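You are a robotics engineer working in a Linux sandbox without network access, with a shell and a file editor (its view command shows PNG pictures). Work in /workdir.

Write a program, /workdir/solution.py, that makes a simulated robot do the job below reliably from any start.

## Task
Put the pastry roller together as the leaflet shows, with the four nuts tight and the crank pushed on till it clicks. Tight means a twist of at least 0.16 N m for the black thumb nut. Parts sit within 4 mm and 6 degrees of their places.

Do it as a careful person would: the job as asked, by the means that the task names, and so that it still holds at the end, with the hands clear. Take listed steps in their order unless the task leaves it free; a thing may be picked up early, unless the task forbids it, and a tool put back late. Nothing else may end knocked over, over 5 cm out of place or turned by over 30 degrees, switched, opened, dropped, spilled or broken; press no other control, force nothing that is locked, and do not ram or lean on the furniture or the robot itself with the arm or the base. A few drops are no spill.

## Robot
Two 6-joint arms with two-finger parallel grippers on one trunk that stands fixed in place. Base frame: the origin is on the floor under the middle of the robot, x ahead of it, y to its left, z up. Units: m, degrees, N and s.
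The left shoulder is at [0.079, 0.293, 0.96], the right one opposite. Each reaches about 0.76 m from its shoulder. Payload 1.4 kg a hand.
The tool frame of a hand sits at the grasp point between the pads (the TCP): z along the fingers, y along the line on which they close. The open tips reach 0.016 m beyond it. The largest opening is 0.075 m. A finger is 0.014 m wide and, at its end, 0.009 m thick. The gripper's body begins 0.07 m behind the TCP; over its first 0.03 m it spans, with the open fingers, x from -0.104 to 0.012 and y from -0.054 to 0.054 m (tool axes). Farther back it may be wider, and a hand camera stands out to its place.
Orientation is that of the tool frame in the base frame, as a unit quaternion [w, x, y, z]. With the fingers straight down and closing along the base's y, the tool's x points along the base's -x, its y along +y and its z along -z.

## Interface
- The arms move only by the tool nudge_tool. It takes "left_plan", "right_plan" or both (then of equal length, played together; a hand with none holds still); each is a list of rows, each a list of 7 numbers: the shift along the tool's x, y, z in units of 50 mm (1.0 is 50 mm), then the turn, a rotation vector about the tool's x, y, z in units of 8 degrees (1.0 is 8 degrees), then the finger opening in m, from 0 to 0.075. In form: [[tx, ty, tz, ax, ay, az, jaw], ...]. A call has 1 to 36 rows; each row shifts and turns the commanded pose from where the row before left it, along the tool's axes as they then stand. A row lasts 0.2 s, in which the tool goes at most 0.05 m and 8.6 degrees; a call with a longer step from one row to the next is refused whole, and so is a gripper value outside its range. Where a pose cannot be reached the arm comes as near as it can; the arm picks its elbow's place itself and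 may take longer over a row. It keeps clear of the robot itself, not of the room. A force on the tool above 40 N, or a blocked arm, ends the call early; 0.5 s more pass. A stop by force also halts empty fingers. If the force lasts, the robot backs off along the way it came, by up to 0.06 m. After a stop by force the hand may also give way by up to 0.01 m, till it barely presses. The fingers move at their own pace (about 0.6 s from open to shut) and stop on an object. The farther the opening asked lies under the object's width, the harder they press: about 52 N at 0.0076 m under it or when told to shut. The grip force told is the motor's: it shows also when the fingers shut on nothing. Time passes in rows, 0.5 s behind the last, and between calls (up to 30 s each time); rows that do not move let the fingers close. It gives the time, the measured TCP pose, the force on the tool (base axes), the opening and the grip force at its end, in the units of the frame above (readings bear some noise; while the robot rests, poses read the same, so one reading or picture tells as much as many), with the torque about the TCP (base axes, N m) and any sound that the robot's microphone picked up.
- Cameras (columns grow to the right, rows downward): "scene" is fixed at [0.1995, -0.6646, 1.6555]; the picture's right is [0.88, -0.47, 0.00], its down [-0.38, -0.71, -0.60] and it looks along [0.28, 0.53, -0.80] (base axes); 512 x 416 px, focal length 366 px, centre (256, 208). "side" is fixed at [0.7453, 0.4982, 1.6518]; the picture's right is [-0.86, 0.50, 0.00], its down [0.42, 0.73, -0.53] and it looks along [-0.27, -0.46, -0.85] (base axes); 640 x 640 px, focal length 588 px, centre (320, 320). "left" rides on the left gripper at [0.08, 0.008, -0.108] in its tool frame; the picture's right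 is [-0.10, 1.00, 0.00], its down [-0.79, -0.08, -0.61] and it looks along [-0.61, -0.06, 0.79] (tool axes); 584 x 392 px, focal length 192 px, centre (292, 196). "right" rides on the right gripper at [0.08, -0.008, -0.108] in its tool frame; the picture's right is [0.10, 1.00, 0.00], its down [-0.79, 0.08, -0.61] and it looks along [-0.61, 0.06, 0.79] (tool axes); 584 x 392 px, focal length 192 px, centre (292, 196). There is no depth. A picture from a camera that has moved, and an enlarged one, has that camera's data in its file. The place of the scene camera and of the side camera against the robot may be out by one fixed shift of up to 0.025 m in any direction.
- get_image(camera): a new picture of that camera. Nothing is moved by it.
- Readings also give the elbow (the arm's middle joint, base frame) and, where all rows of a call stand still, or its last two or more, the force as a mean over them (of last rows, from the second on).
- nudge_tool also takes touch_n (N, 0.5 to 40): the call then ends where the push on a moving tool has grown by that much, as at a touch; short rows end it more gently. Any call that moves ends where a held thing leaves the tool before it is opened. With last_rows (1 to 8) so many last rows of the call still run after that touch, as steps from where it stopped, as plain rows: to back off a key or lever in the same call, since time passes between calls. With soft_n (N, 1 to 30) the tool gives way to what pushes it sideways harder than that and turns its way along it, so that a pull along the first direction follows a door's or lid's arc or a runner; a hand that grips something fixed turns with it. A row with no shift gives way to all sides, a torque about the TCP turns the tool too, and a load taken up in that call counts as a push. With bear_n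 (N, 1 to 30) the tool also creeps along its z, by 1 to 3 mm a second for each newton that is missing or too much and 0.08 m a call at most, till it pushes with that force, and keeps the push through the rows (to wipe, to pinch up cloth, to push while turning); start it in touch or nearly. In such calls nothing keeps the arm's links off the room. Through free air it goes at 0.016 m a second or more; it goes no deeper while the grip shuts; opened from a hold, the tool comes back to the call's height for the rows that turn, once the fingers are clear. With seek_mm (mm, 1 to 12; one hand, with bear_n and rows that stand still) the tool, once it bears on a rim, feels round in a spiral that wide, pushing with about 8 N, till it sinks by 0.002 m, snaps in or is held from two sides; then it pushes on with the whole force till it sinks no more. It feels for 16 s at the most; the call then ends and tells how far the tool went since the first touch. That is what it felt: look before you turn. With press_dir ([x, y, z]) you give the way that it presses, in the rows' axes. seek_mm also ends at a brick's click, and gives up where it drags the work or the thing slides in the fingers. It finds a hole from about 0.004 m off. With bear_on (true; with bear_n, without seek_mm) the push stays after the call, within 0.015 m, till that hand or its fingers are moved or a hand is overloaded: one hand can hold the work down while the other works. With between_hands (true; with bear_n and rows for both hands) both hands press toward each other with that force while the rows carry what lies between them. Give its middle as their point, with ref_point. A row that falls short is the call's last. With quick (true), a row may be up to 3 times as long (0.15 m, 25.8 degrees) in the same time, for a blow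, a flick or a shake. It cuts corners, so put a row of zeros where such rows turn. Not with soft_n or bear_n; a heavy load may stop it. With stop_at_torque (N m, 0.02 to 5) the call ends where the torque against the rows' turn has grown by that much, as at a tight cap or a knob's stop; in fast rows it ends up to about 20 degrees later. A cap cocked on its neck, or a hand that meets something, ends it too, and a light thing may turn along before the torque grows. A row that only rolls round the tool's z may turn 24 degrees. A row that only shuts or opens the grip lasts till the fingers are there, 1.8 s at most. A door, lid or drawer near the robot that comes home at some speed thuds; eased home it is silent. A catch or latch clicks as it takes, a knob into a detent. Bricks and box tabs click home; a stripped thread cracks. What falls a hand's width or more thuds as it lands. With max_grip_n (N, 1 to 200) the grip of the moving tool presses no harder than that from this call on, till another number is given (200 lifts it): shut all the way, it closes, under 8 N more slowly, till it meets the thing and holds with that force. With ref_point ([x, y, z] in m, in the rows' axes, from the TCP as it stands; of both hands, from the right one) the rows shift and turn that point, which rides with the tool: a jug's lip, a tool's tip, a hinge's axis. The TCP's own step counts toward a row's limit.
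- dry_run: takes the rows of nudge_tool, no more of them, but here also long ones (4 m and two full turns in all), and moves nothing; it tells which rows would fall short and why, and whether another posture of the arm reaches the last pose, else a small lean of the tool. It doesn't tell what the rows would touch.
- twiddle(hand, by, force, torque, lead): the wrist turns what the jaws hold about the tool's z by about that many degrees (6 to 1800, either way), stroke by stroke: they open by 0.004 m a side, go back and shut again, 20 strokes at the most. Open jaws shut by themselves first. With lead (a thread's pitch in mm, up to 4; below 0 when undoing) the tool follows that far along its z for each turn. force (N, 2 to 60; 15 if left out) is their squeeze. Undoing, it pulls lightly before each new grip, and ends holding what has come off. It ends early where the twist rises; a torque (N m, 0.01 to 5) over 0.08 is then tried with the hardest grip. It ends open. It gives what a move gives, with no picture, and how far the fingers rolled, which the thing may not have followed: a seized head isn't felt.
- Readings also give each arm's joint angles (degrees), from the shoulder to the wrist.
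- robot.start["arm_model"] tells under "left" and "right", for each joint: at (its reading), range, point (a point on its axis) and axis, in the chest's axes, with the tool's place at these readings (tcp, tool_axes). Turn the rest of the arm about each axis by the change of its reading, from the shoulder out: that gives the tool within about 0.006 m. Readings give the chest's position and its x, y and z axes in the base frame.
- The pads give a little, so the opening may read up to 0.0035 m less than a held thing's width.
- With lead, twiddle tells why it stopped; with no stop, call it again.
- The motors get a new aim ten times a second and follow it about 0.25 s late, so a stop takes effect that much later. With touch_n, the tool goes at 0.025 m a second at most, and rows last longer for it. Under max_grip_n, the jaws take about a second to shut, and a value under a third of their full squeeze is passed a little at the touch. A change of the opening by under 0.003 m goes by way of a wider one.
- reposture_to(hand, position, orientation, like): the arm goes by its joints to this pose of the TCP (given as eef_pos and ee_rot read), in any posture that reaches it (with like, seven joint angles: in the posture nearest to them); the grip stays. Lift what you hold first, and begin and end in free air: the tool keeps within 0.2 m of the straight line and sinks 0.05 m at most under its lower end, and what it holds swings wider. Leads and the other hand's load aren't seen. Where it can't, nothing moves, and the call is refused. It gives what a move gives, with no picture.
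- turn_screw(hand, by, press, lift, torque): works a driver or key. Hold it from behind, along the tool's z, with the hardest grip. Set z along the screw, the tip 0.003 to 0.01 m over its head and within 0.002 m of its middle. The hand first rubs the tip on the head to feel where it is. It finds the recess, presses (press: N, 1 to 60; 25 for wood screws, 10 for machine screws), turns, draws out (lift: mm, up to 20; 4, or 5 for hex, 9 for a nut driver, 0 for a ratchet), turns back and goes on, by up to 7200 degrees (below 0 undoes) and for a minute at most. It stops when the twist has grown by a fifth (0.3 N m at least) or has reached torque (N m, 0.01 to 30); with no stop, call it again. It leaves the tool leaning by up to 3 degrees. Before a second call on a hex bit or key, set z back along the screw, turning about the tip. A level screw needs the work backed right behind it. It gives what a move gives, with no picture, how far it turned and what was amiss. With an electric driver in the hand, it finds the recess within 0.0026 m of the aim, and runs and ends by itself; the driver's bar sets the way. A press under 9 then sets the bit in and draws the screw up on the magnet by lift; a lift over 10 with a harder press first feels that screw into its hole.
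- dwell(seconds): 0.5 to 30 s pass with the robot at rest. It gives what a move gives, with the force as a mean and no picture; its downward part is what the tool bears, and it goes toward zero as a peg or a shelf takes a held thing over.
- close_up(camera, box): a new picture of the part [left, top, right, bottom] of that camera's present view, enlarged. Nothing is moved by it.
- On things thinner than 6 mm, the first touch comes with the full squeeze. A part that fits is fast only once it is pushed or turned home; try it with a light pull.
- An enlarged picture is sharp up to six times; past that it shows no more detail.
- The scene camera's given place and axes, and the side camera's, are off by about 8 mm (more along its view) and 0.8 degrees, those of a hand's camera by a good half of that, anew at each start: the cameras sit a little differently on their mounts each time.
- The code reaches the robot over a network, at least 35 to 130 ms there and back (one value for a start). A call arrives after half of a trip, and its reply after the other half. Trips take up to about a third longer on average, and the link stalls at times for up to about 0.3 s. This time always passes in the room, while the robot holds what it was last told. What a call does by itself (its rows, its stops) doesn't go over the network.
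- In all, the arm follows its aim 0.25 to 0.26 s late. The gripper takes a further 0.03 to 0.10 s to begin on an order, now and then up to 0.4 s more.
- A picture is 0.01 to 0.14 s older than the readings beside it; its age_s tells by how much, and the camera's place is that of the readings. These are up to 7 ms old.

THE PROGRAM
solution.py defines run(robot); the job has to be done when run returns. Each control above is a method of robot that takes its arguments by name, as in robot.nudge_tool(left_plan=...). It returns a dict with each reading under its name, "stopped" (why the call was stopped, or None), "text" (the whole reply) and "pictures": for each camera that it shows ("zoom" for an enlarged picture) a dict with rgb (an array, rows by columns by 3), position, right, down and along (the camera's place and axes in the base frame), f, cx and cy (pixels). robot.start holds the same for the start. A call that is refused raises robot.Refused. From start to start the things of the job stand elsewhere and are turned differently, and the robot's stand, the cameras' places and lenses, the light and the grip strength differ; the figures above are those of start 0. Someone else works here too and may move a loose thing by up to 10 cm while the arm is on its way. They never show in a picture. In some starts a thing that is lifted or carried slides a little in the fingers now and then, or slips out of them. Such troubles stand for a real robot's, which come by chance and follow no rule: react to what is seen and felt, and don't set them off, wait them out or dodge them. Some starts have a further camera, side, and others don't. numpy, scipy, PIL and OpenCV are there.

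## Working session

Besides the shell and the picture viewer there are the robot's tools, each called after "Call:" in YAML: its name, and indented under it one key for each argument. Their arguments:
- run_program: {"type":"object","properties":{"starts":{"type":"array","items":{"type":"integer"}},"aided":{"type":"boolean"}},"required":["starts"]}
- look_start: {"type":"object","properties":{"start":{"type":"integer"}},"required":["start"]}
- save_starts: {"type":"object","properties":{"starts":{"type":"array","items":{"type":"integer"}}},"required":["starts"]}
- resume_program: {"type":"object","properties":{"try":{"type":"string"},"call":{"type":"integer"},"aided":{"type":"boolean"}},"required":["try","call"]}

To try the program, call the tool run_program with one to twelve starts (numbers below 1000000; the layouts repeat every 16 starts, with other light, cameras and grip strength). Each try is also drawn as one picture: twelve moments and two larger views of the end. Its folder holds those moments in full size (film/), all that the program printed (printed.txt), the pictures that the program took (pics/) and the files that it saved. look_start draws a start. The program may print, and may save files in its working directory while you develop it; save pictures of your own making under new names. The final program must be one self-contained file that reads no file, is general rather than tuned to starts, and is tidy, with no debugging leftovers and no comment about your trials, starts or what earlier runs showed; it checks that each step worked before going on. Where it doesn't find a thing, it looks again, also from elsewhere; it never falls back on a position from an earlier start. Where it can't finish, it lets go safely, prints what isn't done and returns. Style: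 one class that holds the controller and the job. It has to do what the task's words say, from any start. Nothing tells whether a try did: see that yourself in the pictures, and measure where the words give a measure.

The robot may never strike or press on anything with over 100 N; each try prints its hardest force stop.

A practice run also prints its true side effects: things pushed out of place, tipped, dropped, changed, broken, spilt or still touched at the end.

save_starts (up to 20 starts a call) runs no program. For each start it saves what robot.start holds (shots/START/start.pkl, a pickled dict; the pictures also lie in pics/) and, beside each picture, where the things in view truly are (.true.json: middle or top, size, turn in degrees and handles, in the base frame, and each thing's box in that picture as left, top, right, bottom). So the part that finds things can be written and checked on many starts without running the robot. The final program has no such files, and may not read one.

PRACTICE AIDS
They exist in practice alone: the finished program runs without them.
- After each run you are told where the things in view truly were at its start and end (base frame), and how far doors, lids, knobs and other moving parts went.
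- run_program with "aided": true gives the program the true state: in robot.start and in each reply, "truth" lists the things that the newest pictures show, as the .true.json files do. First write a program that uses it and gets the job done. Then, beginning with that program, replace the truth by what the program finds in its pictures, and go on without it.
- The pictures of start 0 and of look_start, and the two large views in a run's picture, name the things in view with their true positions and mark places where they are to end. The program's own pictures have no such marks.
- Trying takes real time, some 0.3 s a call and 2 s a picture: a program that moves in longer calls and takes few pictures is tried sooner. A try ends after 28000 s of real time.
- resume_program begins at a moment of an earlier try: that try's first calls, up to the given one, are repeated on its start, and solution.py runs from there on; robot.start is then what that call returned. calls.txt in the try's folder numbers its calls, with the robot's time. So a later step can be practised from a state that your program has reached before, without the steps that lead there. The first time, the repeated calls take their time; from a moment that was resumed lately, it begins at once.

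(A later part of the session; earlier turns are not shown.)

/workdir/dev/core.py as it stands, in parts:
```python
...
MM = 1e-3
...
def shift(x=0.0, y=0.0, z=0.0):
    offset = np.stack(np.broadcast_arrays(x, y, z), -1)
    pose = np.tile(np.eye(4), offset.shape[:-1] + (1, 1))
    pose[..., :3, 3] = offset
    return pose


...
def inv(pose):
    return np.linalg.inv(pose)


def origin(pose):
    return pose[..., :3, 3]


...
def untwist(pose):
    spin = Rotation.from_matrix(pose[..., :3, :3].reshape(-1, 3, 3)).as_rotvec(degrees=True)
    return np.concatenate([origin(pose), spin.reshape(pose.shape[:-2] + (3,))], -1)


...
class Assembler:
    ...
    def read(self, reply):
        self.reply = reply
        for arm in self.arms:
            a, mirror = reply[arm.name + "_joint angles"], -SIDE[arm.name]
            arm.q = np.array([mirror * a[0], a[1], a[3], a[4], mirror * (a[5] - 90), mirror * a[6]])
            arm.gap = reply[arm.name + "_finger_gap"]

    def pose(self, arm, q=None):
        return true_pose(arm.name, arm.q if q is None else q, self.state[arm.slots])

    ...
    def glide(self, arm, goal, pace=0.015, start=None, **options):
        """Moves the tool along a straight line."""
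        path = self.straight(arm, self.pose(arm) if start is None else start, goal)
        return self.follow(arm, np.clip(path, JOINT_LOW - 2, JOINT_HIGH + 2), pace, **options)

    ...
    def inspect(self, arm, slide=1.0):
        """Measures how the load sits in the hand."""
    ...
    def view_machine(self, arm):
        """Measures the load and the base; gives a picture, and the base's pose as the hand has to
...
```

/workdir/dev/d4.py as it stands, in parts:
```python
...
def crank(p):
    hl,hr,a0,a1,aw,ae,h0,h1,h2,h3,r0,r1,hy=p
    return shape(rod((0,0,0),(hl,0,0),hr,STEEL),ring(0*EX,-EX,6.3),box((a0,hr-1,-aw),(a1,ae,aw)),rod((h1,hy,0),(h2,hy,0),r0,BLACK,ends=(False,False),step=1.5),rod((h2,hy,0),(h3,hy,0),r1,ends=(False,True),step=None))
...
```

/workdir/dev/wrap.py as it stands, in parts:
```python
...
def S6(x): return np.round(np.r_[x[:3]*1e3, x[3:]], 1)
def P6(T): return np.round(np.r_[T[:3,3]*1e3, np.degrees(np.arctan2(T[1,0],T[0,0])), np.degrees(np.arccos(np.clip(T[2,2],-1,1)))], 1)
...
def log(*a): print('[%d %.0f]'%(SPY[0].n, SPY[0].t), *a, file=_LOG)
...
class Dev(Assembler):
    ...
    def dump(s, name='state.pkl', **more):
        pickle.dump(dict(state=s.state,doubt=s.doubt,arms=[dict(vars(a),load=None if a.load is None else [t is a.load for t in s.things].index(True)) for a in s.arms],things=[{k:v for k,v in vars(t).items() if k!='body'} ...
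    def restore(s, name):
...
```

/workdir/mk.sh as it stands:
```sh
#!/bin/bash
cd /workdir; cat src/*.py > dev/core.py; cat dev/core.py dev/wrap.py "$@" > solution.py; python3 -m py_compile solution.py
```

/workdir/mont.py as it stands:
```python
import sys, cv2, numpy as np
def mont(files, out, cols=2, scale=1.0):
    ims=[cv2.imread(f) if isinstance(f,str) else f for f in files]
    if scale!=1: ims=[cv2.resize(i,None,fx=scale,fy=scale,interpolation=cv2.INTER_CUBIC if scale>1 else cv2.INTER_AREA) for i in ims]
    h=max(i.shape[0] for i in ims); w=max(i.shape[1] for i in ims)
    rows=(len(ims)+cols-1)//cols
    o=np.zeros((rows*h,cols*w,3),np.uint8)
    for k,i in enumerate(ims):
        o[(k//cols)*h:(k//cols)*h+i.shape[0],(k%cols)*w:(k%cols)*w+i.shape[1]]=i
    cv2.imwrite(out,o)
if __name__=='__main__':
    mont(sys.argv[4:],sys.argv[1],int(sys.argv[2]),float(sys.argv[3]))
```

```bash
cd /workdir && cat src/e_plan.py src/g_nut.py src/h_crank.py src/i_job.py
```

```text
    # -------------------------------------------------------------------------------- planning

    def rate(self, arm, tools, gaps, floors, costs, relief, moves=LIFT, drop=0.0, closing=None):
        """Chooses from each row of tool poses the cheapest, counting reach and clearance in.

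        The moves have to be within reach as well.  Gives the costs (infinite where none will do),
        the columns, and how much higher than its pose the tool has to stop (up to the drop).
        """
        size = tools.shape[:2]
        gaps, floors, costs = (np.broadcast_to(a, size).copy() for a in (gaps, floors, costs))
        tips = (tools[..., 2, :] @ [0, 0, 16 * MM, 1] - np.abs(tools[..., 2, 0]) * 7 * MM
                - np.abs(tools[..., 2, 1]) * (gaps / 2 + 5 * MM)) - floors - 2.4 * MM
        live = np.nonzero(np.isfinite(costs) & (tools[..., 2, 2] < -0.5) & (tips > -drop))
        q, room = np.zeros(size + (6,)), np.zeros(size)
        for part in zip(*(np.array_split(index, 1 + len(index) // 20000) for index in live)):
            moved = self.joints(arm, moves[:, None] @ tools[part])
            q[part], room[part] = moved[0], leeway(moved).min(0)
        costs += np.where(room > 2, 4 * ramp(room, 14, 2), np.inf) + 3 * ramp(tips, 4.6 * MM, 0)
        costs += 5 * np.arccos(np.clip(-tools[..., 2, 2], -1, 1)) ** 2
        best = Record(costs=np.full(size[0], np.inf), columns=np.zeros(size[0], int),
                      lifts=np.zeros(size[0]))
        order, width = np.argsort(costs), 50 if size[0] == 1 else 1
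        for first in range(0, min(size[1], 40 * width), width):
            rows, ranks = np.nonzero(np.take_along_axis(costs, order[:, first:first + width], 1)
                                     < best.costs[:, None] - (first > 4 * width) * 3)
            columns = order[rows, first + ranks]
            lifts = np.maximum(self.shortfall(arm, relief, q[rows, columns], gaps[rows, columns]),
                               -tips[rows, columns, None]).clip(0)
            if closing is not None:
                fingers = hand_skin(closing.widths[columns])[:, len(PALM_SKIN):]
                lifts = np.maximum(lifts, self.sunk(closing.relief, act(
                    tools[rows, columns], fingers))[:, [0, 0, 1, 1]])
            totals = (costs[rows, columns][:, None] + [7, 2, 0.6, 0]
                      + np.where(lifts > drop, np.inf, lifts / 0.006))
            for row, column, total, lift in zip(rows, columns, totals, lifts):
                if total.min() < best.costs[row]:
                    best.costs[row], best.columns[row] = total.min(), column
                    best.lifts[row] = lift[total.argmin()]
        return best

    def rate_places(self, arm, kind, places, hold, relief):
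        """For each of the holds: the best of the places to put a part."""
        return self.rate(arm, places.poses @ hold.poses[:, None], hold.widths[:, None] + 9 * MM,
                         act(places.poses, SHAPES[kind].corners)[..., 2].min(1),
                         places.costs + hold.costs[:, None], relief, places.moves, places.drop)

    def plan_pick(self, arm, thing, places, relief, near=None):
        """The cheapest grasp by which the arm can take a thing and put it to one of the places;
        preferably near a given pose."""
        poses = thing.pose @ spins(thing.kind)
        hold = holds(thing.kind, poses)
        onward = self.rate_places(arm, thing.kind, places, hold, relief).costs
        # A far part may have to be taken askew; the closing fingers then turn it.
        askew = len(poses) == 1
        spin, index, yaw, roll, room = grid(
            np.arange(len(poses)), np.flatnonzero(np.isfinite(onward)),
            (0, 15, -15, 30, -30, 45, -45) if askew else [0],
            (0, 8, -8, 16, -16, 24, -24) if askew or thing.kind == "nut" else [0], (12 * MM, 20 * MM))
        if not len(index):
            return Record(cost=np.inf)
        pads = poses[spin] @ hold.poses[index] @ shift(z=PAD)
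        centres = shift(*origin(pads).T)
        tilts = twist(np.c_[np.zeros((len(roll), 3)), unit(np.cross(EZ, pads[:, :3, 1])) * roll[:, None]])
        tools = centres @ turn(Z, yaw) @ tilts @ inv(centres) @ pads @ shift(z=-PAD)
        gaps = np.minimum(0.075, hold.widths[index] / np.cos(np.radians(yaw)) + room
                          + 0.02 * np.tan(np.radians(np.abs(yaw) + np.abs(roll) / 2)))
        costs = onward[index] + np.abs(yaw) / 5 + np.abs(roll) / 2 - room / 0.008
        if near is not None:
            distance, angle = apart(near, tools)
            costs += np.minimum(3, distance / 0.01 + angle / 10)
        closing = Record(relief=self.relief(-1, thing) + 2.5 * MM * thing.misses, widths=hold.widths[index])
        best = self.rate(arm, tools[None], gaps, act(thing.pose, thing.body.corners)[:, 2].min(),
                         costs, relief, closing=closing)
        k = best.columns[0]
        return Record(cost=best.costs[0], arm=arm, thing=thing, places=places, tool=tools[k],
                      gap=gaps[k], width=hold.widths[index[k]], skew=abs(yaw[k]) + abs(roll[k]),
                      grip=inv(spins(thing.kind)[spin[k]] @ hold.poses[index[k]]))

    def plan_place(self, arm, places):
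        """The pose in which to let go of the load, at the cheapest of the places, or None."""
        hold = Record(poses=inv(arm.grip)[None], widths=np.array([arm.width]), costs=np.zeros(1))
        best = self.rate_places(arm, arm.load.kind, places, hold, self.relief(floor=-1))
        if np.isfinite(best.costs[0]):
            return shift(z=best.lifts[0]) @ places.poses[best.columns[0]]

    def places_of(self, seat):
        moves = shift(*np.outer(seat.way_in, [0, 1]))
        if seat.kind == "nut":
            moves = np.r_[moves, seat.pose @ turn(Z, [40, -40]) @ inv(seat.pose)]
        return Record(poses=self.base.pose @ seat.poses, costs=np.zeros(len(seat.poses)),
                      moves=self.base.pose @ moves @ inv(self.base.pose), drop=seat.drop)

    def stands(self, thing, places, relief):
        """Free places on the table from which a thing is a step nearer to its places."""
        kind, ways = thing.kind, rests(thing.kind)
        present = max(ways, key=lambda way: abs(way[0][2, :3] @ thing.pose[2, :3] + 0.01))[1]
        rest, turns = max((way for way in ways if way[1] < max(present, 1)), key=lambda way: way[1])
        x, y, yaw = grid(np.arange(0.22, 0.6, 0.015), np.arange(-0.6, 0.6, 0.015),
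                         np.arange(0, 360, 15) if kind != "nut" or turns else [0])
        poses = shift(x, y, self.ground(x, y)) @ turn(Z, yaw) @ rest
        points = act(poses, thing.body.skin[::max(1, len(thing.body.skin) // 50)])
        i, j = np.moveaxis(((points[..., :2] - MAP_CORNER) / CELL + 0.5).astype(int), -1, 0)
        costs = np.where((self.level[i, j] & (relief[i, j, 2] < self.table())).all(1), 0, np.inf)
        costs += 2 * (relief[i, j, 3] > self.table()).any(1)
        for end in (thing.pose, places.poses[0]):
            costs += 2 * (norm(origin(poses - end)[:, :2], axis=1) / 0.3) ** 2
        chosen = np.argsort(costs - np.random.default_rng(0).gumbel(0, 2.5, len(costs)))[:200]
        poses, costs = poses[chosen], costs[chosen]
        if not turns:
            hold, onward = holds(kind, rest @ spins(kind)), []
            tools = (poses[:, None, None] @ spins(kind)[::2, None] @ hold.poses).reshape(len(poses), -1, 4, 4)
            for arm in self.arms:
                ahead = self.rate_places(arm, kind, places, hold, relief).costs
                onward.append(self.rate(arm, tools, np.resize(hold.widths, tools.shape[1]) + 0.02,
                                        self.table(), np.resize(ahead, tools.shape[1]), relief).costs)
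            costs = costs + np.min(onward, 0)
        best = np.argsort(costs)[:len(costs) // (2 if len(spins(kind)) > 1 else 1)]
        poses = (poses[best, None] @ spins(kind)).reshape(-1, 4, 4)
        return Record(poses=poses, costs=np.repeat(costs[best], len(spins(kind))), moves=LIFT,
                      drop=8 * MM)

    def ground(self, x, y):
        """The height of the table, or of a tray's floor."""
        points, heights = np.c_[x, y, 0 * x], self.table() + 0 * x
        for tray in self.loose("tray"):
            within = (np.abs(act(inv(tray.pose), points)) < TRAY * MM)[:, :2].all(1)
            heights = heights + TRAY_FLOOR * MM * within
        return heights

    def plan_fetch(self, things, places):
        """The best grasp of any of the things, for their places or else for a stand on the way."""
        relief = self.relief(floor=-1)
        plans = [self.plan_pick(arm, thing, places, relief) for thing in things for arm in self.arms]
        if min(plan.cost for plan in plans) > DETOUR:
            for thing in things:
                stands = self.stands(thing, places, relief)
                plans += [self.plan_pick(arm, thing, stands, relief) for arm in self.arms]
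        return min(plans, key=lambda plan: plan.cost)

    # ------------------------------------------------------------------------------------ nuts

    def stroke(self, arm, nut, pose, grips):
        """The longest clockwise turn of a nut about a pose in the base's frame that the arm can
        make with one of the grips; gives the nut's poses along it, and the grip."""
        poses = pose @ turn(Z, np.arange(360, -360, -STROKE_STEP))
        q = self.joints(arm, self.base.pose @ poses @ inv(grips)[:, None])
        free = leeway(q) > 2
        free[free] = self.clearance(arm, self.relief(without=nut), q[free], NUT_GAP) > 0
        lengths = np.zeros(free.shape, int)
        for k in range(len(poses)):
            lengths[:, k] = np.minimum(STROKE // STROKE_STEP, lengths[:, k - 1] + 1) * free[:, k]
        worth = lengths * grips[:, 2, 2, None] ** 4
        row, end = np.unravel_index(worth.argmax(), worth.shape)
        return poses[end + 1 - lengths[row, end]:end + 1], grips[row]

    def start_nut(self, arm, seat):
        """Turns the nut on its stud with a slight wobble, till a light pull shows that the thread
        has caught."""
        nut, up = arm.load, shift(*seat.way_in)
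        for wobble in np.array([2, 3, 3, 4, 4]) * MM:
            poses, _ = self.stroke(arm, nut, shift(z=0.008) @ seat.pose, arm.grip[None])
            if len(poses) * STROKE_STEP < 45:
                break
            poses = shift(z=-0.008) @ poses
            self.go(arm, self.base.pose @ shift(z=0.008) @ up @ poses[0] @ inv(arm.grip))
            base = self.align(arm, up @ poses[0], 1 * MM, EZ)
            tools = base @ shift(z=2 * MM) @ spiral(wobble, 0, len(poses)) @ poses @ inv(arm.grip)
            self.glide(arm, tools[0], 0.005, free=False)
            self.follow(arm, self.joints(arm, tools), len(poses) * 0.24 * MM, free=False)
            pulled = base @ up @ poses[-1] @ inv(arm.grip)
            self.glide(arm, pulled, 0.005, start=tools[-1], free=False, rest=1)
            if self.holding(arm) and origin(pulled - self.pose(arm))[2] > 3.5 * MM:
                self.glide(arm, shift(z=-0.009) @ pulled, 0.005, start=pulled, free=False)
                self.release(arm, 0.03 * EZ)
                return nut
        raise Setback("the nut does not catch the thread")

    def turn_nut(self, arm, tools):
        """Plays a stroke; gives how far it got, and whether the nut is tight."""
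        path = self.joints(arm, tools)
        if self.follow(arm, path, free=False, stop_at_torque=0.25):
            return len(path), False
        first = norm(path - arm.q, axis=1).argmin()
        for k in range(first, min(first + 15, len(path) - 1)):
            self.follow(arm, path[k:k + 2], free=False, rest=2)
            if self.reply[arm.name + "_torque"][Z] > TIGHT:
                return k + 2, True
        return min(first + 16, len(path)), False

    def tighten(self, nut, seat):
        """Runs a nut down its stud, stroke by stroke, till it takes a firm twist."""
        pitches = np.array([0, 10, -10, 20, -20, 30, -30])
        grips = inv(shift(z=12.5 * MM) @ hanging(0, pitches) @ shift(z=-PAD))
        plans = [(*self.stroke(arm, nut, nut.seat, grips), arm) for arm in self.arms]
        poses, grip, arm = max(plans, key=lambda plan: len(plan[0]) - 50 * norm(
            origin(self.pose(plan[2]) - nut.pose)))
        if len(poses) * STROKE_STEP < 30:
            raise Setback("the nut cannot be turned from here")
        tools = poses @ inv(grip)
        self.set_jaws(arm, NUT_GAP)
        self.go(arm, self.base.pose @ shift(z=0.04) @ tools[0])
        height = np.clip(self.seating(nut, seat)[Z], 0, 0.009)
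        _, base = self.view_machine(arm)
        self.glide(arm, base @ shift(z=height) @ tools[0], 0.012)
        tight, turned = False, 0
        while not tight and turned < 11 * 360:
            stroke = base @ shift(z=max(0, height - turned * THREAD / 360)) @ tools
            self.settle(arm, stroke[0], 2.5 * MM, tries=2)
            self.set_jaws(arm, 0)
            count, tight = self.turn_nut(arm, stroke) if arm.gap > 0.024 else (0, False)
            self.set_jaws(arm, NUT_GAP)
            if not count:
                break
            turned += count * STROKE_STEP
            if not tight:
                self.follow(arm, np.r_[[arm.q], self.joints(arm, stroke[count - 1::-1])], rest=1)
        self.glide(arm, shift(z=0.04) @ self.pose(arm))
        height = self.seating(nut, seat)[Z]
        if not tight or height > 4 * MM:
            raise Setback("the nut is not tight")

    # ----------------------------------------------------------------------------------- crank

    def start_crank(self, arm, seat):
        pass

    def click_crank(self, crank, seat):
        pass

    # --------------------------------------------------------------------------------- the job

    def back_off(self, arm):
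        """Lifts the hand straight up till it is clear of everything."""
        for _ in range(5):
            if self.clearance(arm, self.relief(), arm.q, arm.gap, self.load_skin(arm)) > 1:
                break
            self.glide(arm, shift(z=0.03) @ self.pose(arm))

    def recover(self, setback, seat):
        """Gets back to empty hands and a true picture of the workplace."""
        if setback.thing is not None:
            setback.thing.missing, setback.thing.seat = True, None
        for arm in self.arms:
            if arm.load is not None and not self.holding(arm):
                arm.load.pose, arm.load.missing = self.pose(arm) @ arm.grip, True
                arm.load = None
            self.back_off(arm)
        if self.base.missing:
            self.find_base(self.nearer_arm(origin(self.base.pose)))
        for arm in self.arms:
            if arm.load is not None:
                self.set_down(arm, self.places_of(seat))
        place = self.base.pose @ seat.pose
        for thing in self.loose(seat.kind):
            if thing.missing:
                self.refind(thing, shift(z=np.arange(0, seat.rise + 3 * MM, 10 * MM)) @ place)
                offset = np.abs(origin(inv(place) @ thing.pose))
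                if seat.kind in BLOCKS and offset[:2].max() < 5 * MM or offset.max() < 3 * MM:
                    thing.seat = seat.pose

    def install(self, seat):
        """Puts a part on the machine, unless it is there already, and makes it fast."""
        begin, finish = {"nut": (self.start_nut, self.tighten),
                         "crank": (self.start_crank, self.click_crank)}.get(
                             seat.kind, (self.insert, self.confirm))
        thing = next((t for t in self.things if t.seat is seat.pose), None)
        if thing is None:
            thing = begin(self.fetch(seat), seat)
            thing.seat = seat.pose
        finish(thing, seat)
        thing.home, thing.pose = True, self.base.pose @ thing.seat

    def persist(self, seat):
        """Installs a part, and begins anew after each setback."""
        setback = None
        for _ in range(6):
            try:
                if setback:
                    self.recover(setback, seat)
                return self.install(seat)
            except Setback as error:
                setback = error
        raise setback
```

```bash
cd /workdir && cat src/c_vis.py; sed -n 270,290p src/d_ctl.py
```

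```text
# -------------------------------------------------------------------------------------- vision
# A picture has rgb, f, centre, the camera's pose, and the planes of the solids that block its view.

def planes_at(body, pose):
    return body.planes @ inv(pose)


def hidden(planes, eye, points):
    """Which points lie behind or deep inside one of the solids."""
    if not len(planes) or not len(points):
        return np.zeros(len(points), bool)
    rate = (planes[..., :3].reshape(-1, 3) @ (points - eye).T).reshape(len(planes), 12, -1)
    rate[np.abs(rate) < 1e-12] = 1e-12
    t = -(planes[..., :3] @ eye + planes[..., 3] + 0.4 * MM)[..., None] / rate
    enter, leave = np.where(rate < 0, t, 0).max(1), np.where(rate > 0, t, 1).min(1)
    return (enter < leave).any(0)


def project(picture, points):
    local = (points - origin(picture.pose)) @ picture.pose[:3, :3]
    return local[..., :2] / np.maximum(local[..., 2:], 0.01) * picture.f + picture.centre


def inside(picture, pixels, border=3):
    return ((pixels > border) & (pixels < np.array(picture.rgb.shape[1::-1]) - 1 - border)).all(-1)


def outline(body, pose, picture):
    """The points and tangents of the edges that face the camera, in the body's own frame."""
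    eye, edges = origin(inv(pose) @ picture.pose), body.edges
    sight, tangent, radius = eye - edges[:, :3], edges[:, 3:6], edges[:, 12:]
    across = np.cross(tangent, sight)
    sine = np.clip(np.abs(radius) / (norm(across, axis=1, keepdims=True) + 1e-9), 0, 0.99)
    across, sight = unit(across), unit(sight)
    points = (edges[:, :3] + across * radius * np.sqrt(1 - sine ** 2)
              + np.cross(across, tangent) * np.abs(radius) * sine)
    faces = (sight[:, None] * edges[:, 6:12].reshape(-1, 2, 3)).sum(2)
    facing = (faces.max(1) > 0.08) & (faces.min(1) < (0.1 if body.rounded else 2))
    seen = (facing | (radius[:, 0] != 0)) & (np.abs((sight * tangent).sum(1)) < 0.97)
    seen[seen] = ~hidden(body.planes, eye, points[seen])
    return points[seen], tangent[seen]


def in_view(picture, points, blocks=None):
    seen = inside(picture, project(picture, points))
    blocks = picture.blocks if blocks is None else np.concatenate([picture.blocks, blocks])
    seen[seen] = ~hidden(blocks, origin(picture.pose), points[seen])
    return seen


def painted(body, pose, picture):
    """The spots of paint that face the camera."""
    sight = unit(origin(inv(pose) @ picture.pose) - body.paint[:, :3])
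    paint = body.paint[(sight * body.paint[:, 3:6]).sum(1) > 0.2]
    return paint[:, :3], paint[:, 6].astype(int)


def sample(image, pixels):
    pixels = pixels.astype(np.float32)
    return cv2.remap(image, pixels[..., 0], pixels[..., 1], cv2.INTER_LINEAR,
                     borderMode=cv2.BORDER_REPLICATE)


def edges_near(picture, pixels, tangents, reach):
    """The offsets and strengths of the strongest picture edges across each model edge."""
    stride = max(1.0, reach / 12)
    steps = np.arange(-np.ceil(reach / stride) - 2, np.ceil(reach / stride) + 3) * stride
    across = pixels[:, None] + steps[:, None] * (tangents[:, ::-1] * [-1, 1])[:, None]
    colours = sum(sample(picture.smooth, across + k * tangents[:, None])
                  for k in (-1.5, 0, 1.5)) / 3
    slope = norm(colours[:, 2:] - colours[:, :-2], axis=2) / (norm(colours[:, 1:-1], axis=2) + 60)
    before, here, after = slope[:, :-2], slope[:, 1:-1], slope[:, 2:]
    peak = np.where((here > before) & (here >= after) & (here > 0.02), here, 0)
    bend = np.minimum(before - 2 * here + after, -1e-6)
    offsets = steps[2:-2] + stride * np.clip(0.5 * (before - after) / bend, -0.5, 0.5)
    best = np.argsort(-peak, 1)[:, :4]
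    peak = np.take_along_axis(peak, best, 1)
    return np.take_along_axis(offsets, best, 1), peak ** 2 / (peak ** 2 + 0.07 ** 2)


def fit(body, pose, pictures, covariance, widths, blocks=None, mean=None):
    """Moves a body till its edges lie on those of the pictures.

    The widths (mm) are the ever narrower bands in which edges are looked for.  Gives the pose, the
    share of the edges that were found, the share that was in view, and the pictures' information.
    """
    mean, stiffness = pose if mean is None else mean, inv(covariance)
    found = Record(pose=pose, score=0.0, share=0.0, information=np.zeros((6, 6)))
    for width in widths:
        bands, found.share = [], 0.0
        for picture in pictures:
            points, tangents = outline(body, pose, picture)
            seen = in_view(picture, act(pose, points), blocks)
            if seen.sum() < 8:
                continue
            found.share = max(found.share, seen.mean())
            points, tangents = points[seen], tangents[seen]
            pixels = project(picture, act(pose, points))
            along = unit(project(picture, act(pose, points + tangents * MM)) - pixels)
            depth = np.median(act(inv(picture.pose) @ pose, points)[:, 2])
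            sigma = max(0.8, width * MM * picture.f / depth)
            offsets, strength = edges_near(picture, pixels, along, 2.5 * sigma + 1)
            across = along[:, ::-1] * [-1, 1]
            bands.append((picture, points, across, (pixels * across).sum(1)[:, None] + offsets,
                          strength, sigma))
        if not bands:
            return found
        for _ in range(4):
            information, pull, support = np.zeros((6, 6)), np.zeros(6), []
            for picture, points, across, goals, strength, sigma in bands:
                to_camera = inv(picture.pose) @ pose
                local = act(to_camera, points)
                miss = goals - (project(picture, act(pose, points)) * across).sum(1)[:, None]
                votes = strength * np.exp(-0.5 * (miss / sigma) ** 2)
                total = votes.sum(1)
                weight = total / (total + 0.1) / sigma ** 2 / 3
                slope = np.c_[across, -(across * local[:, :2]).sum(1) / local[:, 2]]
                slope = picture.f / local[:, 2:] * slope @ to_camera[:3, :3]
                slope = np.c_[slope, np.radians(np.cross(points, slope))]
                information += slope.T @ (slope * weight[:, None])
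                pull += slope.T @ (weight * (votes * miss).sum(1) / (total + 1e-12))
                support.append(votes.max(1))
            pull += stiffness @ untwist(inv(pose) @ mean)
            pose = pose @ twist(np.linalg.solve(information + stiffness, pull))
        found.pose, found.score, found.information = pose, np.concatenate(support).mean(), information
    return found


def locate(body, pose, picture, covariance, blocks):
    """The best of several fits that begin as far around the pose as its covariance suggests."""
    best, deviations = None, np.linalg.cholesky(covariance).T
    for step in np.r_[np.zeros((1, 6)), deviations, -deviations]:
        if best and norm(act(twist(step), body.corners) - body.corners, axis=1).max() < 2.5 * MM:
            continue
        found = fit(body, pose @ twist(step), [picture], covariance, (3.5, 2, 1.2, 0.7, 0.45),
                    blocks, pose)
        if best is None or found.score > best.score + 0.01:
            best = found
    best.merit = best.score * (0.65 + 0.35 * colour_match(body, best.pose, picture, blocks))
    return best


def colour_maps(picture):
    """How much each pixel looks like each of the parts' colours."""
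    if picture.colours is None:
        rgb = picture.smooth / picture.white + 4
        r, g, b = np.moveaxis(rgb, -1, 0)
        bright = rgb.max(-1) / np.percentile(rgb.max(-1), 70)
        pale = rgb.min(-1) / rgb.max(-1)
        rough = cv2.blur(np.abs(bright - cv2.blur(bright, (9, 9))), (11, 11))
        picture.colours = np.stack([
            ramp(g / r, 1.08, 1.3) * ramp(g / b, 0.9, 1.05),
            ramp(g / r - b / g, 0.1, 0.25) * ramp(g / r, 0.5, 0.6) * ramp(g / r, 1.25, 1.1),
            ramp(pale, 0.65, 0.78) * ramp(bright, 0.6, 0.95),
            ramp(r / g, 1.7, 2.1),
            ramp(bright, 0.7, 0.45) * ramp(pale, 0.55, 0.7),
            ramp(pale, 0.5, 0.7),
            ramp(pale, 0.5, 0.7) * ramp(rough, 0.015, 0.045),
            ramp(b / r, 0.7, 1.0)]).astype(np.float32)
    return picture.colours


def colour_match(body, pose, picture, blocks=None):
    points, colours = painted(body, pose, picture)
    seen = in_view(picture, act(pose, points), blocks)
    if not seen.any():
        return 0.0
    u, v = project(picture, act(pose, points[seen])).round().astype(int).T
    return float(colour_maps(picture)[colours[seen], v, u].mean())


def edge_maps(picture, reach):
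    """For eight directions: how strong an edge of that direction lies near each pixel."""
    level = norm(picture.smooth, axis=2) + 60
    dx, dy = (cv2.Sobel(picture.smooth, cv2.CV_32F, *order, ksize=1) for order in ((1, 0), (0, 1)))
    xx, xy, yy = (cv2.GaussianBlur((a * b).sum(2) / level ** 2, (0, 0), 0.8)
                  for a, b in ((dx, dx), (dx, dy), (dy, dy)))
    power, direction = np.hypot(xx - yy, 2 * xy), np.arctan2(2 * xy, xx - yy)
    strength = power / (power + 0.08 ** 2)
    disc = cv2.getStructuringElement(cv2.MORPH_ELLIPSE, (2 * max(1, round(reach / 2)) + 1,) * 2)
    maps = [strength * ramp(-np.cos(direction - k * np.pi / 4), 0.3, 0.9) for k in range(8)]
    return np.stack([cv2.GaussianBlur(cv2.dilate(m.astype(np.float32), disc), (0, 0), reach / 3)
                     for m in maps])


def open_view(picture):
    """Which pixels the hand leaves free."""
    height, width = picture.rgb.shape[:2]
    v, u = grid(np.arange(2, height, 4), np.arange(2, width, 4))
    rays = np.c_[(np.c_[u, v] - picture.centre) / picture.f, np.ones(len(u))]
    free = ~hidden(picture.blocks, origin(picture.pose), act(picture.pose, rays))
    free = free.reshape(len(range(2, height, 4)), -1).astype(np.uint8)
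    return cv2.resize(cv2.erode(free, None), (width, height), interpolation=cv2.INTER_NEAREST) > 0


def sweep(body, rest, picture, area, count):
    """The best few poses of a body that rests as given, anywhere in the area (x0, x1, y0, y1)."""
    grain, colours = body.grain * MM, colour_maps(picture)
    anchor = act(rest, np.array([body.anchor[:3]]) * MM)[0]
    places = np.stack(grid(np.arange(*area[:2], grain), np.arange(*area[2:], grain), anchor[2:]), 1)
    places = places[inside(picture, project(picture, places))]
    u, v = project(picture, places).astype(int).T
    places = places[cv2.blur(colours[body.anchor[3]], (5, 5))[v, u] > 0.35]
    places = places[in_view(picture, places)]
    if not len(places):
        return []
    depth = np.median(norm(places - origin(picture.pose), axis=1))
    free = open_view(picture)
    edges = np.where(free, edge_maps(picture, max(2.0, grain * picture.f / depth)), 0.3)
    edges, colours = (np.pad(maps, ((0, 0), (1, 1), (1, 1)))
                      for maps in (edges, np.where(free, colours, 0.3)))
    size = norm(act(rest, body.corners)[:, :2] - anchor[:2], axis=1).max()
    period = body.period if abs(rest[2, 2]) > 0.9 else 360
    yaws = np.linspace(0, period, 1 + int(np.radians(period) * size / grain / 1.5), endpoint=False)
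    poses = turn(Z, yaws) @ shift(*-anchor) @ rest
    scores = np.zeros((len(places), len(yaws)))
    cells = np.unique(np.floor(places[:, :2] / 0.14), axis=0, return_inverse=True)[1].ravel()
    sketch = Record(**{**vars(body), "edges": body.edges[::len(body.edges) // 110 + 1]})

    def gather(maps, layers, points, where):
        u, v = np.moveaxis(project(picture, where[:, None] + points) + 1.5, -1, 0).astype(int)
        return maps[layers, v.clip(0, maps.shape[1] - 1), u.clip(0, maps.shape[2] - 1)].mean(1)

    for cell in range(cells.max() + 1):
        members = np.flatnonzero(cells == cell)
        middle = places[members].mean(0)
        for k, pose in enumerate(poses):
            if k % (1 + len(poses) // 30) == 0:
                points, tangents = outline(sketch, shift(*middle) @ pose, picture)
                dabs, hues = painted(body, shift(*middle) @ pose, picture)
            marks, ahead = act(pose, points), act(pose, points + tangents * MM)
            du, dv = (project(picture, middle + ahead) - project(picture, middle + marks)).T
            bins = np.round(np.arctan2(dv, du) * 8 / np.pi).astype(int) % 8
            few = slice(None, None, len(marks) // 10 + 1)
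            likely = members[gather(edges, bins[few], marks[few], places[members]) > 0.2]
            if len(likely):
                scores[likely, k] = (gather(edges, bins, marks, places[likely])
                                     * (0.3 + gather(colours, hues, act(pose, dabs), places[likely])))
    best = []
    while len(best) < count and scores.max() > 0.3:
        i, k = np.unravel_index(scores.argmax(), scores.shape)
        best.append(shift(*places[i]) @ poses[k])
        near = norm(places - places[i], axis=1) < max(0.02, 0.45 * min(size, 0.08))
        alike = np.abs((yaws - yaws[k] + period / 2) % max(period, 1) - period / 2) < 35
        scores[np.ix_(near, alike)] = 0
    return best


        return self.photo(arm, np.r_[middle - half, middle + half] if half[0] < 0.48 * size[0] else None)

    def viewpoints(self, arm, target, distance, relief):
        """Yields joint angles from which the camera looks down on the target, best first."""
        yaw, pitch, roll, farther = grid(np.arange(-120, 121, 15), np.arange(-40, 51, 7.5),
                                         (-30, -20, -10, 0, 10, 20, 30), (1, 1.2))
        sight = np.array([-0.19, 0, 0.98])
        tools = (shift(*target) @ hanging(yaw, pitch, roll)
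                 @ shift(*(-origin(arm.mount) - np.outer(farther * distance, sight)).T))
        q = self.joints(arm, tools)
        slant = np.degrees(np.arccos(-tools[:, 2, :3] @ sight))
        cost = (0.7 * np.abs(slant - 15) + 0.2 * np.abs(yaw) + 0.2 * np.abs(roll) + 40 * farther
                + 0.05 * np.abs(q - arm.q).max(1))
        usable = np.flatnonzero(slack(q) > 3)
        for k in usable[np.argsort(cost[usable])][:400]:
            if self.clearance(arm, relief, q[k], max(arm.gap, arm.jaw), self.load_skin(arm)) > 3:
                yield q[k], cost[k]

    def look_at(self, arm, target, distance, unlike=()):
        """Brings the camera over the target, in a posture unlike the given ones."""
        relief = self.relief()
```

```bash
cd /workdir && cat dev/wrap.py dev/c1.py dev/r5.py dev/ed.py dev/sh.py; ls runs | tail -12; ls runs/034*/ | head -30; tail -30 runs/034*/log.txt
```

```text
# ===== development wrapper =====
import pickle, time, traceback
np.set_printoptions(linewidth=200, suppress=True, precision=2)
_LOG = open('log.txt', 'w', buffering=1)
def S6(x): return np.round(np.r_[x[:3]*1e3, x[3:]], 1)
def P6(T): return np.round(np.r_[T[:3,3]*1e3, np.degrees(np.arctan2(T[1,0],T[0,0])), np.degrees(np.arccos(np.clip(T[2,2],-1,1)))], 1)
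class Spy:
    def __init__(s, r): s._r=r; s.start=r.start; s.Refused=r.Refused; s.n=0; s.truth=r.start.get('truth'); s.t=r.start.get('t',0); s.last=None
    def __getattr__(s, name):
        f=getattr(s._r,name)
        def call(**k):
            s.n+=1; r=f(**k); s.last=r; s.t=r.get('t',s.t)
            if r.get('truth') is not None and r.get('pictures'): s.truth=r['truth']
            if r.get('stopped'): log('   STOPPED', name, r['stopped'])
            for key in r:
                if 'out of reach' in key or 'sound' in key or 'heard' in key: log('   NOTE', key, r[key])
            return r
        return call
SPY=[None]
def log(*a): print('[%d %.0f]'%(SPY[0].n, SPY[0].t), *a, file=_LOG)
_fit=fit; LASTFIT=[]
def fit(body, pose, pictures, covariance, widths, blocks=None, mean=None):
    f=_fit(body,pose,pictures,covariance,widths,blocks,mean); LASTFIT.append((body,f,pictures,blocks,pose)); del LASTFIT[:-18]; return f
_locate=locate; LASTLOC=[None]; LASTLOCS=[]
def locate(body,pose,picture,*a,**k):
    f=_locate(body,pose,picture,*a,**k); f.picture=picture; LASTLOC[0]=f; LASTLOCS.append(f); del LASTLOCS[:-12]; return f
def overlay(picture, items, name):
    im=np.ascontiguousarray(picture.rgb[:,:,::-1])
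    for body,pose,blocks,col in items:
        pts=act(pose,outline(body,pose,picture)[0]); pts=pts[in_view(picture,pts,blocks)]
        for u in project(picture,pts): cv2.circle(im,(int(u[0]*16),int(u[1]*16)),8,col,-1,cv2.LINE_AA,4)
    cv2.imwrite(name,im,[cv2.IMWRITE_JPEG_QUALITY,88])
class Dev(Assembler):
    def __init__(s, robot):
        SPY[0]=Spy(robot); s.shots=[]; s.small=[]; super().__init__(SPY[0])
    def photo(s, arm, box=None):
        p=super().photo(arm,box); p.n=SPY[0].n; p.truth=SPY[0].truth; open('shots.txt','a').write('%d\n'%p.n)
        s.shots.append(dict(n=p.n,arm=arm.name,q=p.q,gap=p.gap,f=p.f,centre=p.centre,pose=p.pose,tool=p.tool,white=p.white,truth=p.truth,box=box)); return p
    def calibrate_mount(s, arm):
        m=arm.mount.copy(); ok=super().calibrate_mount(arm); log('mount',arm.name,ok,S6(untwist(m@inv(arm.mount))),'score %.2f'%max(f[1].score for f in LASTFIT[-18:]),arm.white); return ok
    def sight_base(s, pictures, *a, **k):
        b=s.base_pose(s.state); r=super().sight_base(pictures,*a,**k); body,f,_,blocks,_=LASTFIT[-1]
        log('base',pictures[0].arm.name,'pic',pictures[0].n,'score %.2f share %.2f'%(f.score,f.share),'innov',S6(untwist(inv(b)@f.pose)),'->',s.state[-4:]*[1e3,1e3,1e3,1],'' if r is not None else 'FAILED')
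        if r is None or f.score<.5: overlay(pictures[0],[(body,f.pose,blocks,(255,0,255))],'o%04d_base.jpg'%pictures[0].n)
        return r
    def sight(s, thing, picture, *a, **k):
        b=thing.pose; r=super().sight(thing,picture,*a,**k); f=LASTLOC[0]
        log('sight',thing.kind,'pic',picture.n,'merit %.2f score %.2f share %.2f'%(f.merit,f.score,f.share),'moved',S6(untwist(inv(b)@f.pose)),'' if r else 'FAILED')
        picture.items=getattr(picture,'items',[])+[(thing.body,f.pose,s.blocks(thing),(255,0,255) if r else (0,0,255))]
        overlay(picture,picture.items,'o%04d_sight.jpg'%picture.n); return r
    def sight_around(s, thing, picture):
        super().sight_around(thing,picture); overlay(picture,picture.items+[(t.body,t.pose,None,(255,255,0)) for t in s.loose('tray')],'o%04d_sight.jpg'%picture.n)
    def inspect(s, arm, *a, **k):
        g=arm.grip; r=False
        try: super().inspect(arm,*a,**k); r=True
        finally:
            f=LASTLOC[0]; picture=f.picture
            log('inspect' if s.holding(arm) else 'EMPTY',arm.load.kind,'pic',picture.n,'merit %.2f score %.2f share %.2f gap %.1f'%(f.merit,f.score,f.share,arm.gap*1e3),'moved',S6(untwist(inv(picture.tool)@f.pose@inv(g))),'' if r else 'FAILED')
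            overlay(picture,[(arm.load.body,f.pose,None,(255,0,255))],'o%04d_hand.jpg'%picture.n)
    def pick(s, plan):
        log('PICK',plan.thing.kind,plan.arm.name,'cost %.1f skew %d gap %.0f'%(plan.cost,plan.skew,plan.gap*1e3),'tool',P6(plan.tool),'grip',S6(untwist(inv(plan.grip)))[:3]); super().pick(plan)
    def seating(s, thing, seat, *a):
        del LASTLOCS[:]
        try: r=super().seating(thing,seat,*a); log('SEATED',thing.kind,S6(r),'merits',np.array([f.merit for f in LASTLOCS])); return r
        finally:
            if LASTLOCS: f=max(LASTLOCS,key=lambda f:f.merit); p=f.picture; overlay(p,[(thing.body,f.pose,s.blocks(thing),(255,0,255))],'o%04d_seat.jpg'%p.n)
    def recover(s, e, seat):
        log('SETBACK',e); print('[%d]'%SPY[0].n,e); s.dump('back%d.pkl'%SPY[0].n); super().recover(e,seat)
    def drag(s, thing):
        log('DRAG',thing.kind); super().drag(thing)
    def set_jaws(s, arm, opening, **k):
        r=super().set_jaws(arm,opening,**k)
        if opening==0: log('  shut %.1f'%(arm.gap*1e3))
        return r
    def refind(s, thing, *a):
        p=thing.pose; super().refind(thing,*a); log('REFIND',thing.kind,P6(p),'->',P6(thing.pose),'missing' if thing.missing else '')
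    def search(s, kind, count, pictures, *a, **k):
        r=super().search(kind,count,pictures,*a,**k); log('search',kind,len(pictures),*['%s %.2f'%(P6(t.pose),t.merit) for t in r]); return r
    def turn_nut(s, arm, tools):
        r=super().turn_nut(arm,tools); log('  stroke',len(tools),r,'T',s.reply[arm.name+'_torque'],'F',s.reply[arm.name+'_contact_force'],'gap %.1f'%(arm.gap*1e3)); return r
    def install(s, seat):
        k=[x is seat for x in LEAFLET].index(True); log('STEP',k,seat.kind); super().install(seat); s.dump('s%d.pkl'%(k+1)); log('DUMP',k+1)
    def press(s, *a):
        log('PRESS'); super().press(*a)
    def settle(s, arm, goal, *a, **k):
        n=SPY[0].n; e=S6(untwist(inv(goal)@s.pose(arm))); super().settle(arm,goal,*a,**k); log('  settle',SPY[0].n-n,e,'->',S6(untwist(inv(goal)@s.pose(arm))))
    def drive(s, arm, goal, relief):
        ok=super().drive(arm,goal,relief)
        if not ok: log('drive failed',arm.name,arm.q,goal)
        return ok
    def dump(s, name='state.pkl', **more):
        pickle.dump(dict(state=s.state,doubt=s.doubt,arms=[dict(vars(a),load=None if a.load is None else [t is a.load for t in s.things].index(True)) for a in s.arms],things=[{k:v for k,v in vars(t).items() if k!='body'} for t in s.things],shots=s.shots,far=s.far,level=s.level,**more),open(name,'wb'))
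    def restore(s, name):
        d=pickle.load(open(name,'rb')); s.state,s.doubt=d['state'],d['doubt']; s.far=d.get('far',.62); s.level=d.get('level')
        s.things=[Record(**{'home':t['seat'] is not None,'misses':0,'astray':False,'missing':False,**t},body=SHAPES[t['kind']]) for t in d['things']]; s.base=s.things[0]
        for t in s.things:
            if t.seat is not None: t.seat=min([x for x in LEAFLET if x.kind==t.kind],key=lambda x:norm(origin(x.pose-t.seat))).pose
        s.arms=[Record(**a) for a in d['arms']]
        for a in s.arms:
            if not hasattr(a,'f'): a.f=[x['f'] for x in d['shots'] if x['arm']==a.name][0]; a.size=(584,392)
        for a in s.arms: a.load=None if a.load is None else s.things[a.load]
        return d
def run(robot):
    a=Dev(robot); a.restore('/workdir/runs/023_start28/nut.pkl'); a.read(robot.start)
    try:
        for arm in a.arms:
            if arm.load is not None: a.set_down(arm,a.places_of(LEAFLET[10]))
        st=LEAFLET[-1]; arm=a.fetch(st); above,local=a.hover_over(arm,st); base=a.align(arm,above,1*MM,EX); a.dump('crank.pkl',above=above,local=local); log('DUMP crank')
    except Exception: print(traceback.format_exc()[-300:]); a.dump()
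def run(robot):
    a=Dev(robot); t0=time.process_time()
    try:
        a.calibrate(); a.survey()
        for t in a.things: log('thing',t.kind,P6(t.pose),'%.2f'%getattr(t,'merit',0),'%.2f'%getattr(t,'stub',0))
        a.dump('s0.pkl'); log('DUMP',0)
        for st in LEAFLET[:-1]: a.persist(st)
        st=LEAFLET[-1]; arm=a.fetch(st); above,local=a.hover_over(arm,st); base=a.align(arm,above,1*MM,EX); a.dump('crank.pkl',above=above,local=local); log('DUMP crank')
    except Exception: print(traceback.format_exc()[-500:]); a.dump()
    import resource; print('cpu %.0f mem %.0f'%(time.process_time()-t0,resource.getrusage(0).ru_maxrss/1e3))
def sub(f,a,b,n=1):
    f='/workdir/'+f; s=open(f).read(); assert s.count(a)>=1,(f,a); assert n==0 or s.count(a)==1,('many',f,a); open(f,'w').write(s.replace(a,b))
def span(f,a,b,new):
    f='/workdir/'+f; s=open(f).read(); i=s.index(a); j=s.index(b,i+1) if b else len(s); open(f,'w').write(s[:i]+new+s[j:])
import sys,glob,cv2; sys.path.insert(0,'.')
from mont import mont
run=sys.argv[1]; ims=[]
for n in sys.argv[2:]:
    for f in sorted(glob.glob(f'runs/{run}/o{int(n):04d}*.jpg'))[:1]:
        im=cv2.imread(f); cv2.putText(im,n,(5,20),0,.6,(0,255,255),2); ims.append(im)
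mont(ims,'v/a.png',3,1 if len(ims)<=3 else .85)
026_start28
027_start28
028_start28
029_start28
030_start25
031_start25
032_start19
032_start22
032_start28
032_start29
033_start19
034_start28
calls.txt
crank.pkl
film
film.png
log.txt
o0005_sight.jpg
o0009_sight.jpg
o0015_hand.jpg
o0018_hand.jpg
o0024_hand.jpg
o0030_hand.jpg
o0036_hand.jpg
pics
printed.txt
shots.txt
solution.py
[5 522] sight nut pic 5 merit 0.60 score 0.67 share 1.00 moved [-6.4  3.   0.9 -0.2  0.1  0. ] 
[9 531] sight crank pic 9 merit 0.56 score 0.56 share 1.00 moved [ 3.  -2.6 -0.2 -1.  -1.3 -0.4] 
[9 531] sight pan pic 9 merit 0.50 score 0.77 share 0.24 moved [ 0.3 -0.7 -0.5  0.2 -0.5  0.3] FAILED
[9 531] PICK crank right cost 5.5 skew 0 gap 42 tool [ 451.7 -440.   766.9   91.7  168.6] grip [42.8 50.  10.9]
[12 535]   settle 1 [ 0.1  0.9 -1.4  0.2  0.1 -0. ] -> [-1.8  0.2 -1.7 -0.6 -0.1 -0.1]
[13 536]   shut 20.9
[15 537] inspect crank pic 15 merit 0.56 score 0.59 share 0.86 gap 20.9 moved [ 0.   0.1  0.6  0.6 -0.3 -0.4] 
[18 547] inspect crank pic 18 merit 0.70 score 0.70 share 0.92 gap 20.9 moved [-0.5 -0.3 -0.2 -0.6  0.5  0.4] 
[19 547] base right pic 19 score 0.78 share 0.11 innov [-1.1  0.3  0.5  0.  -0.  -0. ] -> [312.4  -61.3  739.44  80.91] 
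[23 551]   settle 4 [-2.6  1.7 -8.  -0.2  0.6  0.3] -> [-1.8 -1.  -1.8  0.4 -0.5 -0. ]
[24 551] inspect crank pic 24 merit 0.68 score 0.68 share 0.92 gap 20.9 moved [ 0.  -0.  -0.  -0.1 -0.1 -0. ] 
[25 551] base right pic 25 score 0.80 share 0.12 innov [-0.4  0.6  0.8  0.   0.  -0. ] -> [312.4  -61.34 739.5   80.93] 
[29 555]   settle 4 [-1.4 -1.5 -1.5  0.3 -0.6 -0. ] -> [ 0.  -0.7 -1.   0.  -0.1  0.1]
[30 555] inspect crank pic 30 merit 0.67 score 0.68 share 0.92 gap 20.9 moved [ 0.  0. -0. -0. -0. -0.] 
[31 555] base right pic 31 score 0.77 share 0.12 innov [-0.8  0.4  0.3  0.   0.  -0. ] -> [312.42 -61.46 739.56  80.94] 
[35 559]   settle 4 [-0.5 -0.6 -1.2 -0.  -0.1  0.1] -> [-0.5 -1.6  1.3  0.  -0.2  0.1]
[36 559] inspect crank pic 36 merit 0.67 score 0.68 share 0.92 gap 20.9 moved [-0.  -0.   0.1  0.  -0.   0. ] 
[37 559] base right pic 37 score 0.78 share 0.12 innov [-0.4 -0.6  0.5  0.  -0.  -0. ] -> [312.51 -61.56 739.56  80.91] 
[41 563]   settle 4 [-0.3 -0.8  1.6  0.  -0.2  0.1] -> [-1.6 -1.2 -0.7  0.1 -0.4 -0. ]
[41 563] DUMP crank
```

```bash
cd /workdir && python3 dev/sh.py 034_start28 36 && ls runs/034_start28/pics | tail -5; ls pics start0/pics v | head -60; tail -5 runs/034_start28/calls.txt | cut -c1-200
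```

```text
385_right.png
390_zoom.json
390_zoom.png
391_right.json
391_right.png
pics:

start0/pics:
000_left.json
000_left.png
000_right.json
000_right.png
000_scene.json
000_scene.png
000_side.json
000_side.png

v:
a.png
a10.png
a5.png
b.png
scenes0.png
scenes1.png
348 559.3 s get_image
349 560.2 s nudge_tool
350 561.1 s nudge_tool
351 562.0 s nudge_tool
352 562.8 s nudge_tool
```

View /workdir/runs/034_start28/film.png

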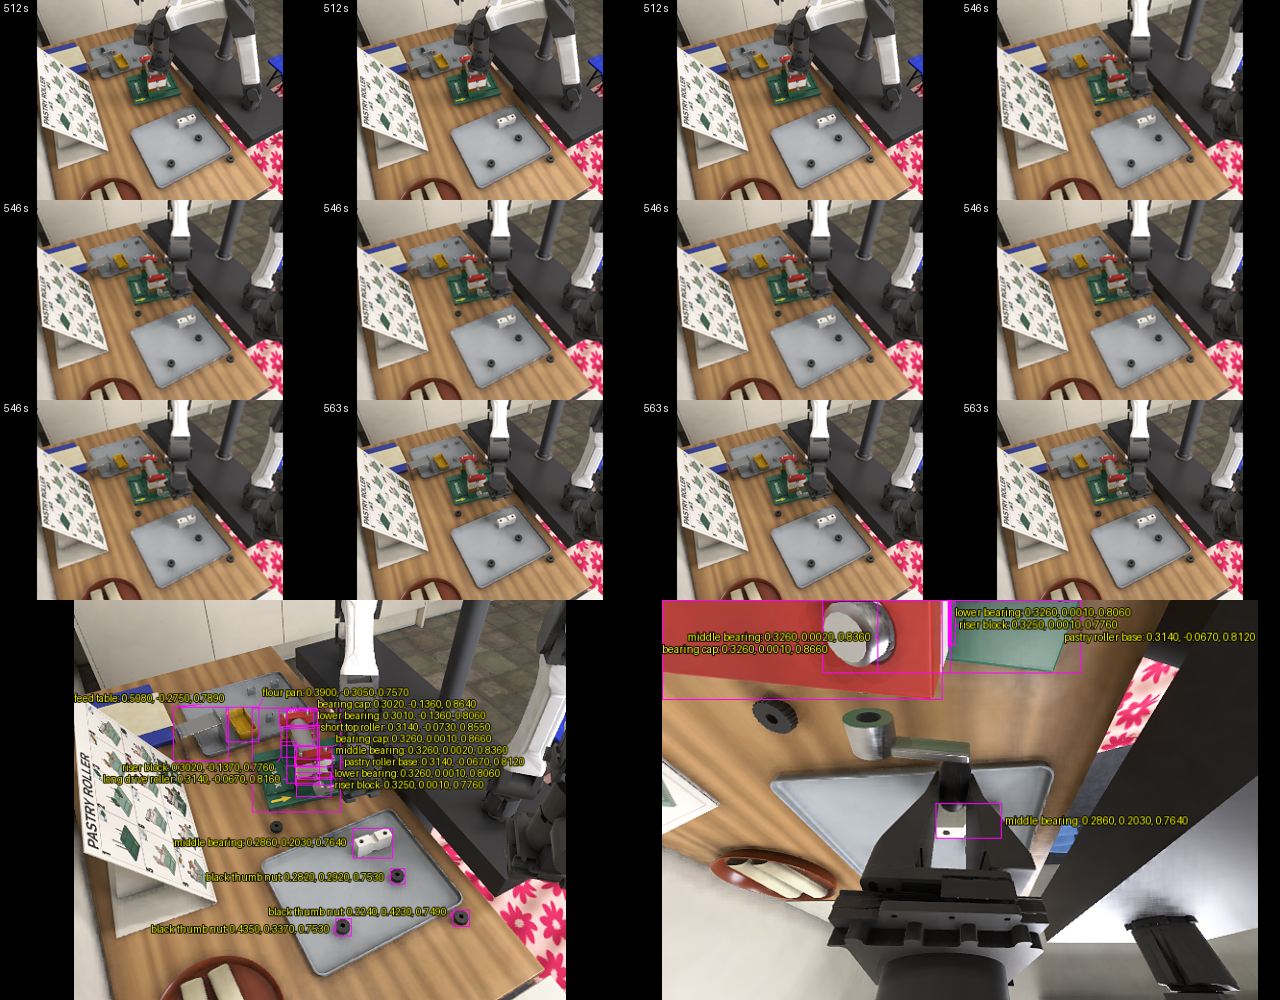

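```bash
cd /workdir && cat > dev/c2.py <<'EOF'
def run(robot):
    a=Dev(robot); d=a.restore('/workdir/runs/034_start28/crank.pkl'); a.read(robot.start)
    try:
        arm=[x for x in a.arms if x.load is not None][0]; above=d['above']
        _,base=a.view_machine(arm)
        log('above',P6(above), S6(untwist(above)))
        prev=a.pose(arm)
        for x in range(4,52,4):
            goal=base@shift(-x*MM)@above@inv(arm.grip)
            ok=a.glide(arm,goal,0.004,start=prev,free=False,rest=2); prev=goal
            now=inv(base)@a.pose(arm)@arm.grip
            log('x',112-x,ok,'at',origin(now)*1e3,'rot',S6(untwist(inv(above)@now))[3:],'F',base[:3,:3].T@a.reply[arm.name+'_contact_force'],'T',base[:3,:3].T@a.reply[arm.name+'_torque'],'gap',arm.gap)
            if x%12==0:
                g=arm.grip
                try: a.inspect(arm)
                except Setback: pass
                arm.grip=g
            if not ok: break
        a.robot.get_image(camera='scene')
        a.dump('c2.pkl')
    except Exception: print(traceback.format_exc()[-300:]); a.dump()
EOF
./mk.sh dev/c2.py
```

```text
(no output)
```

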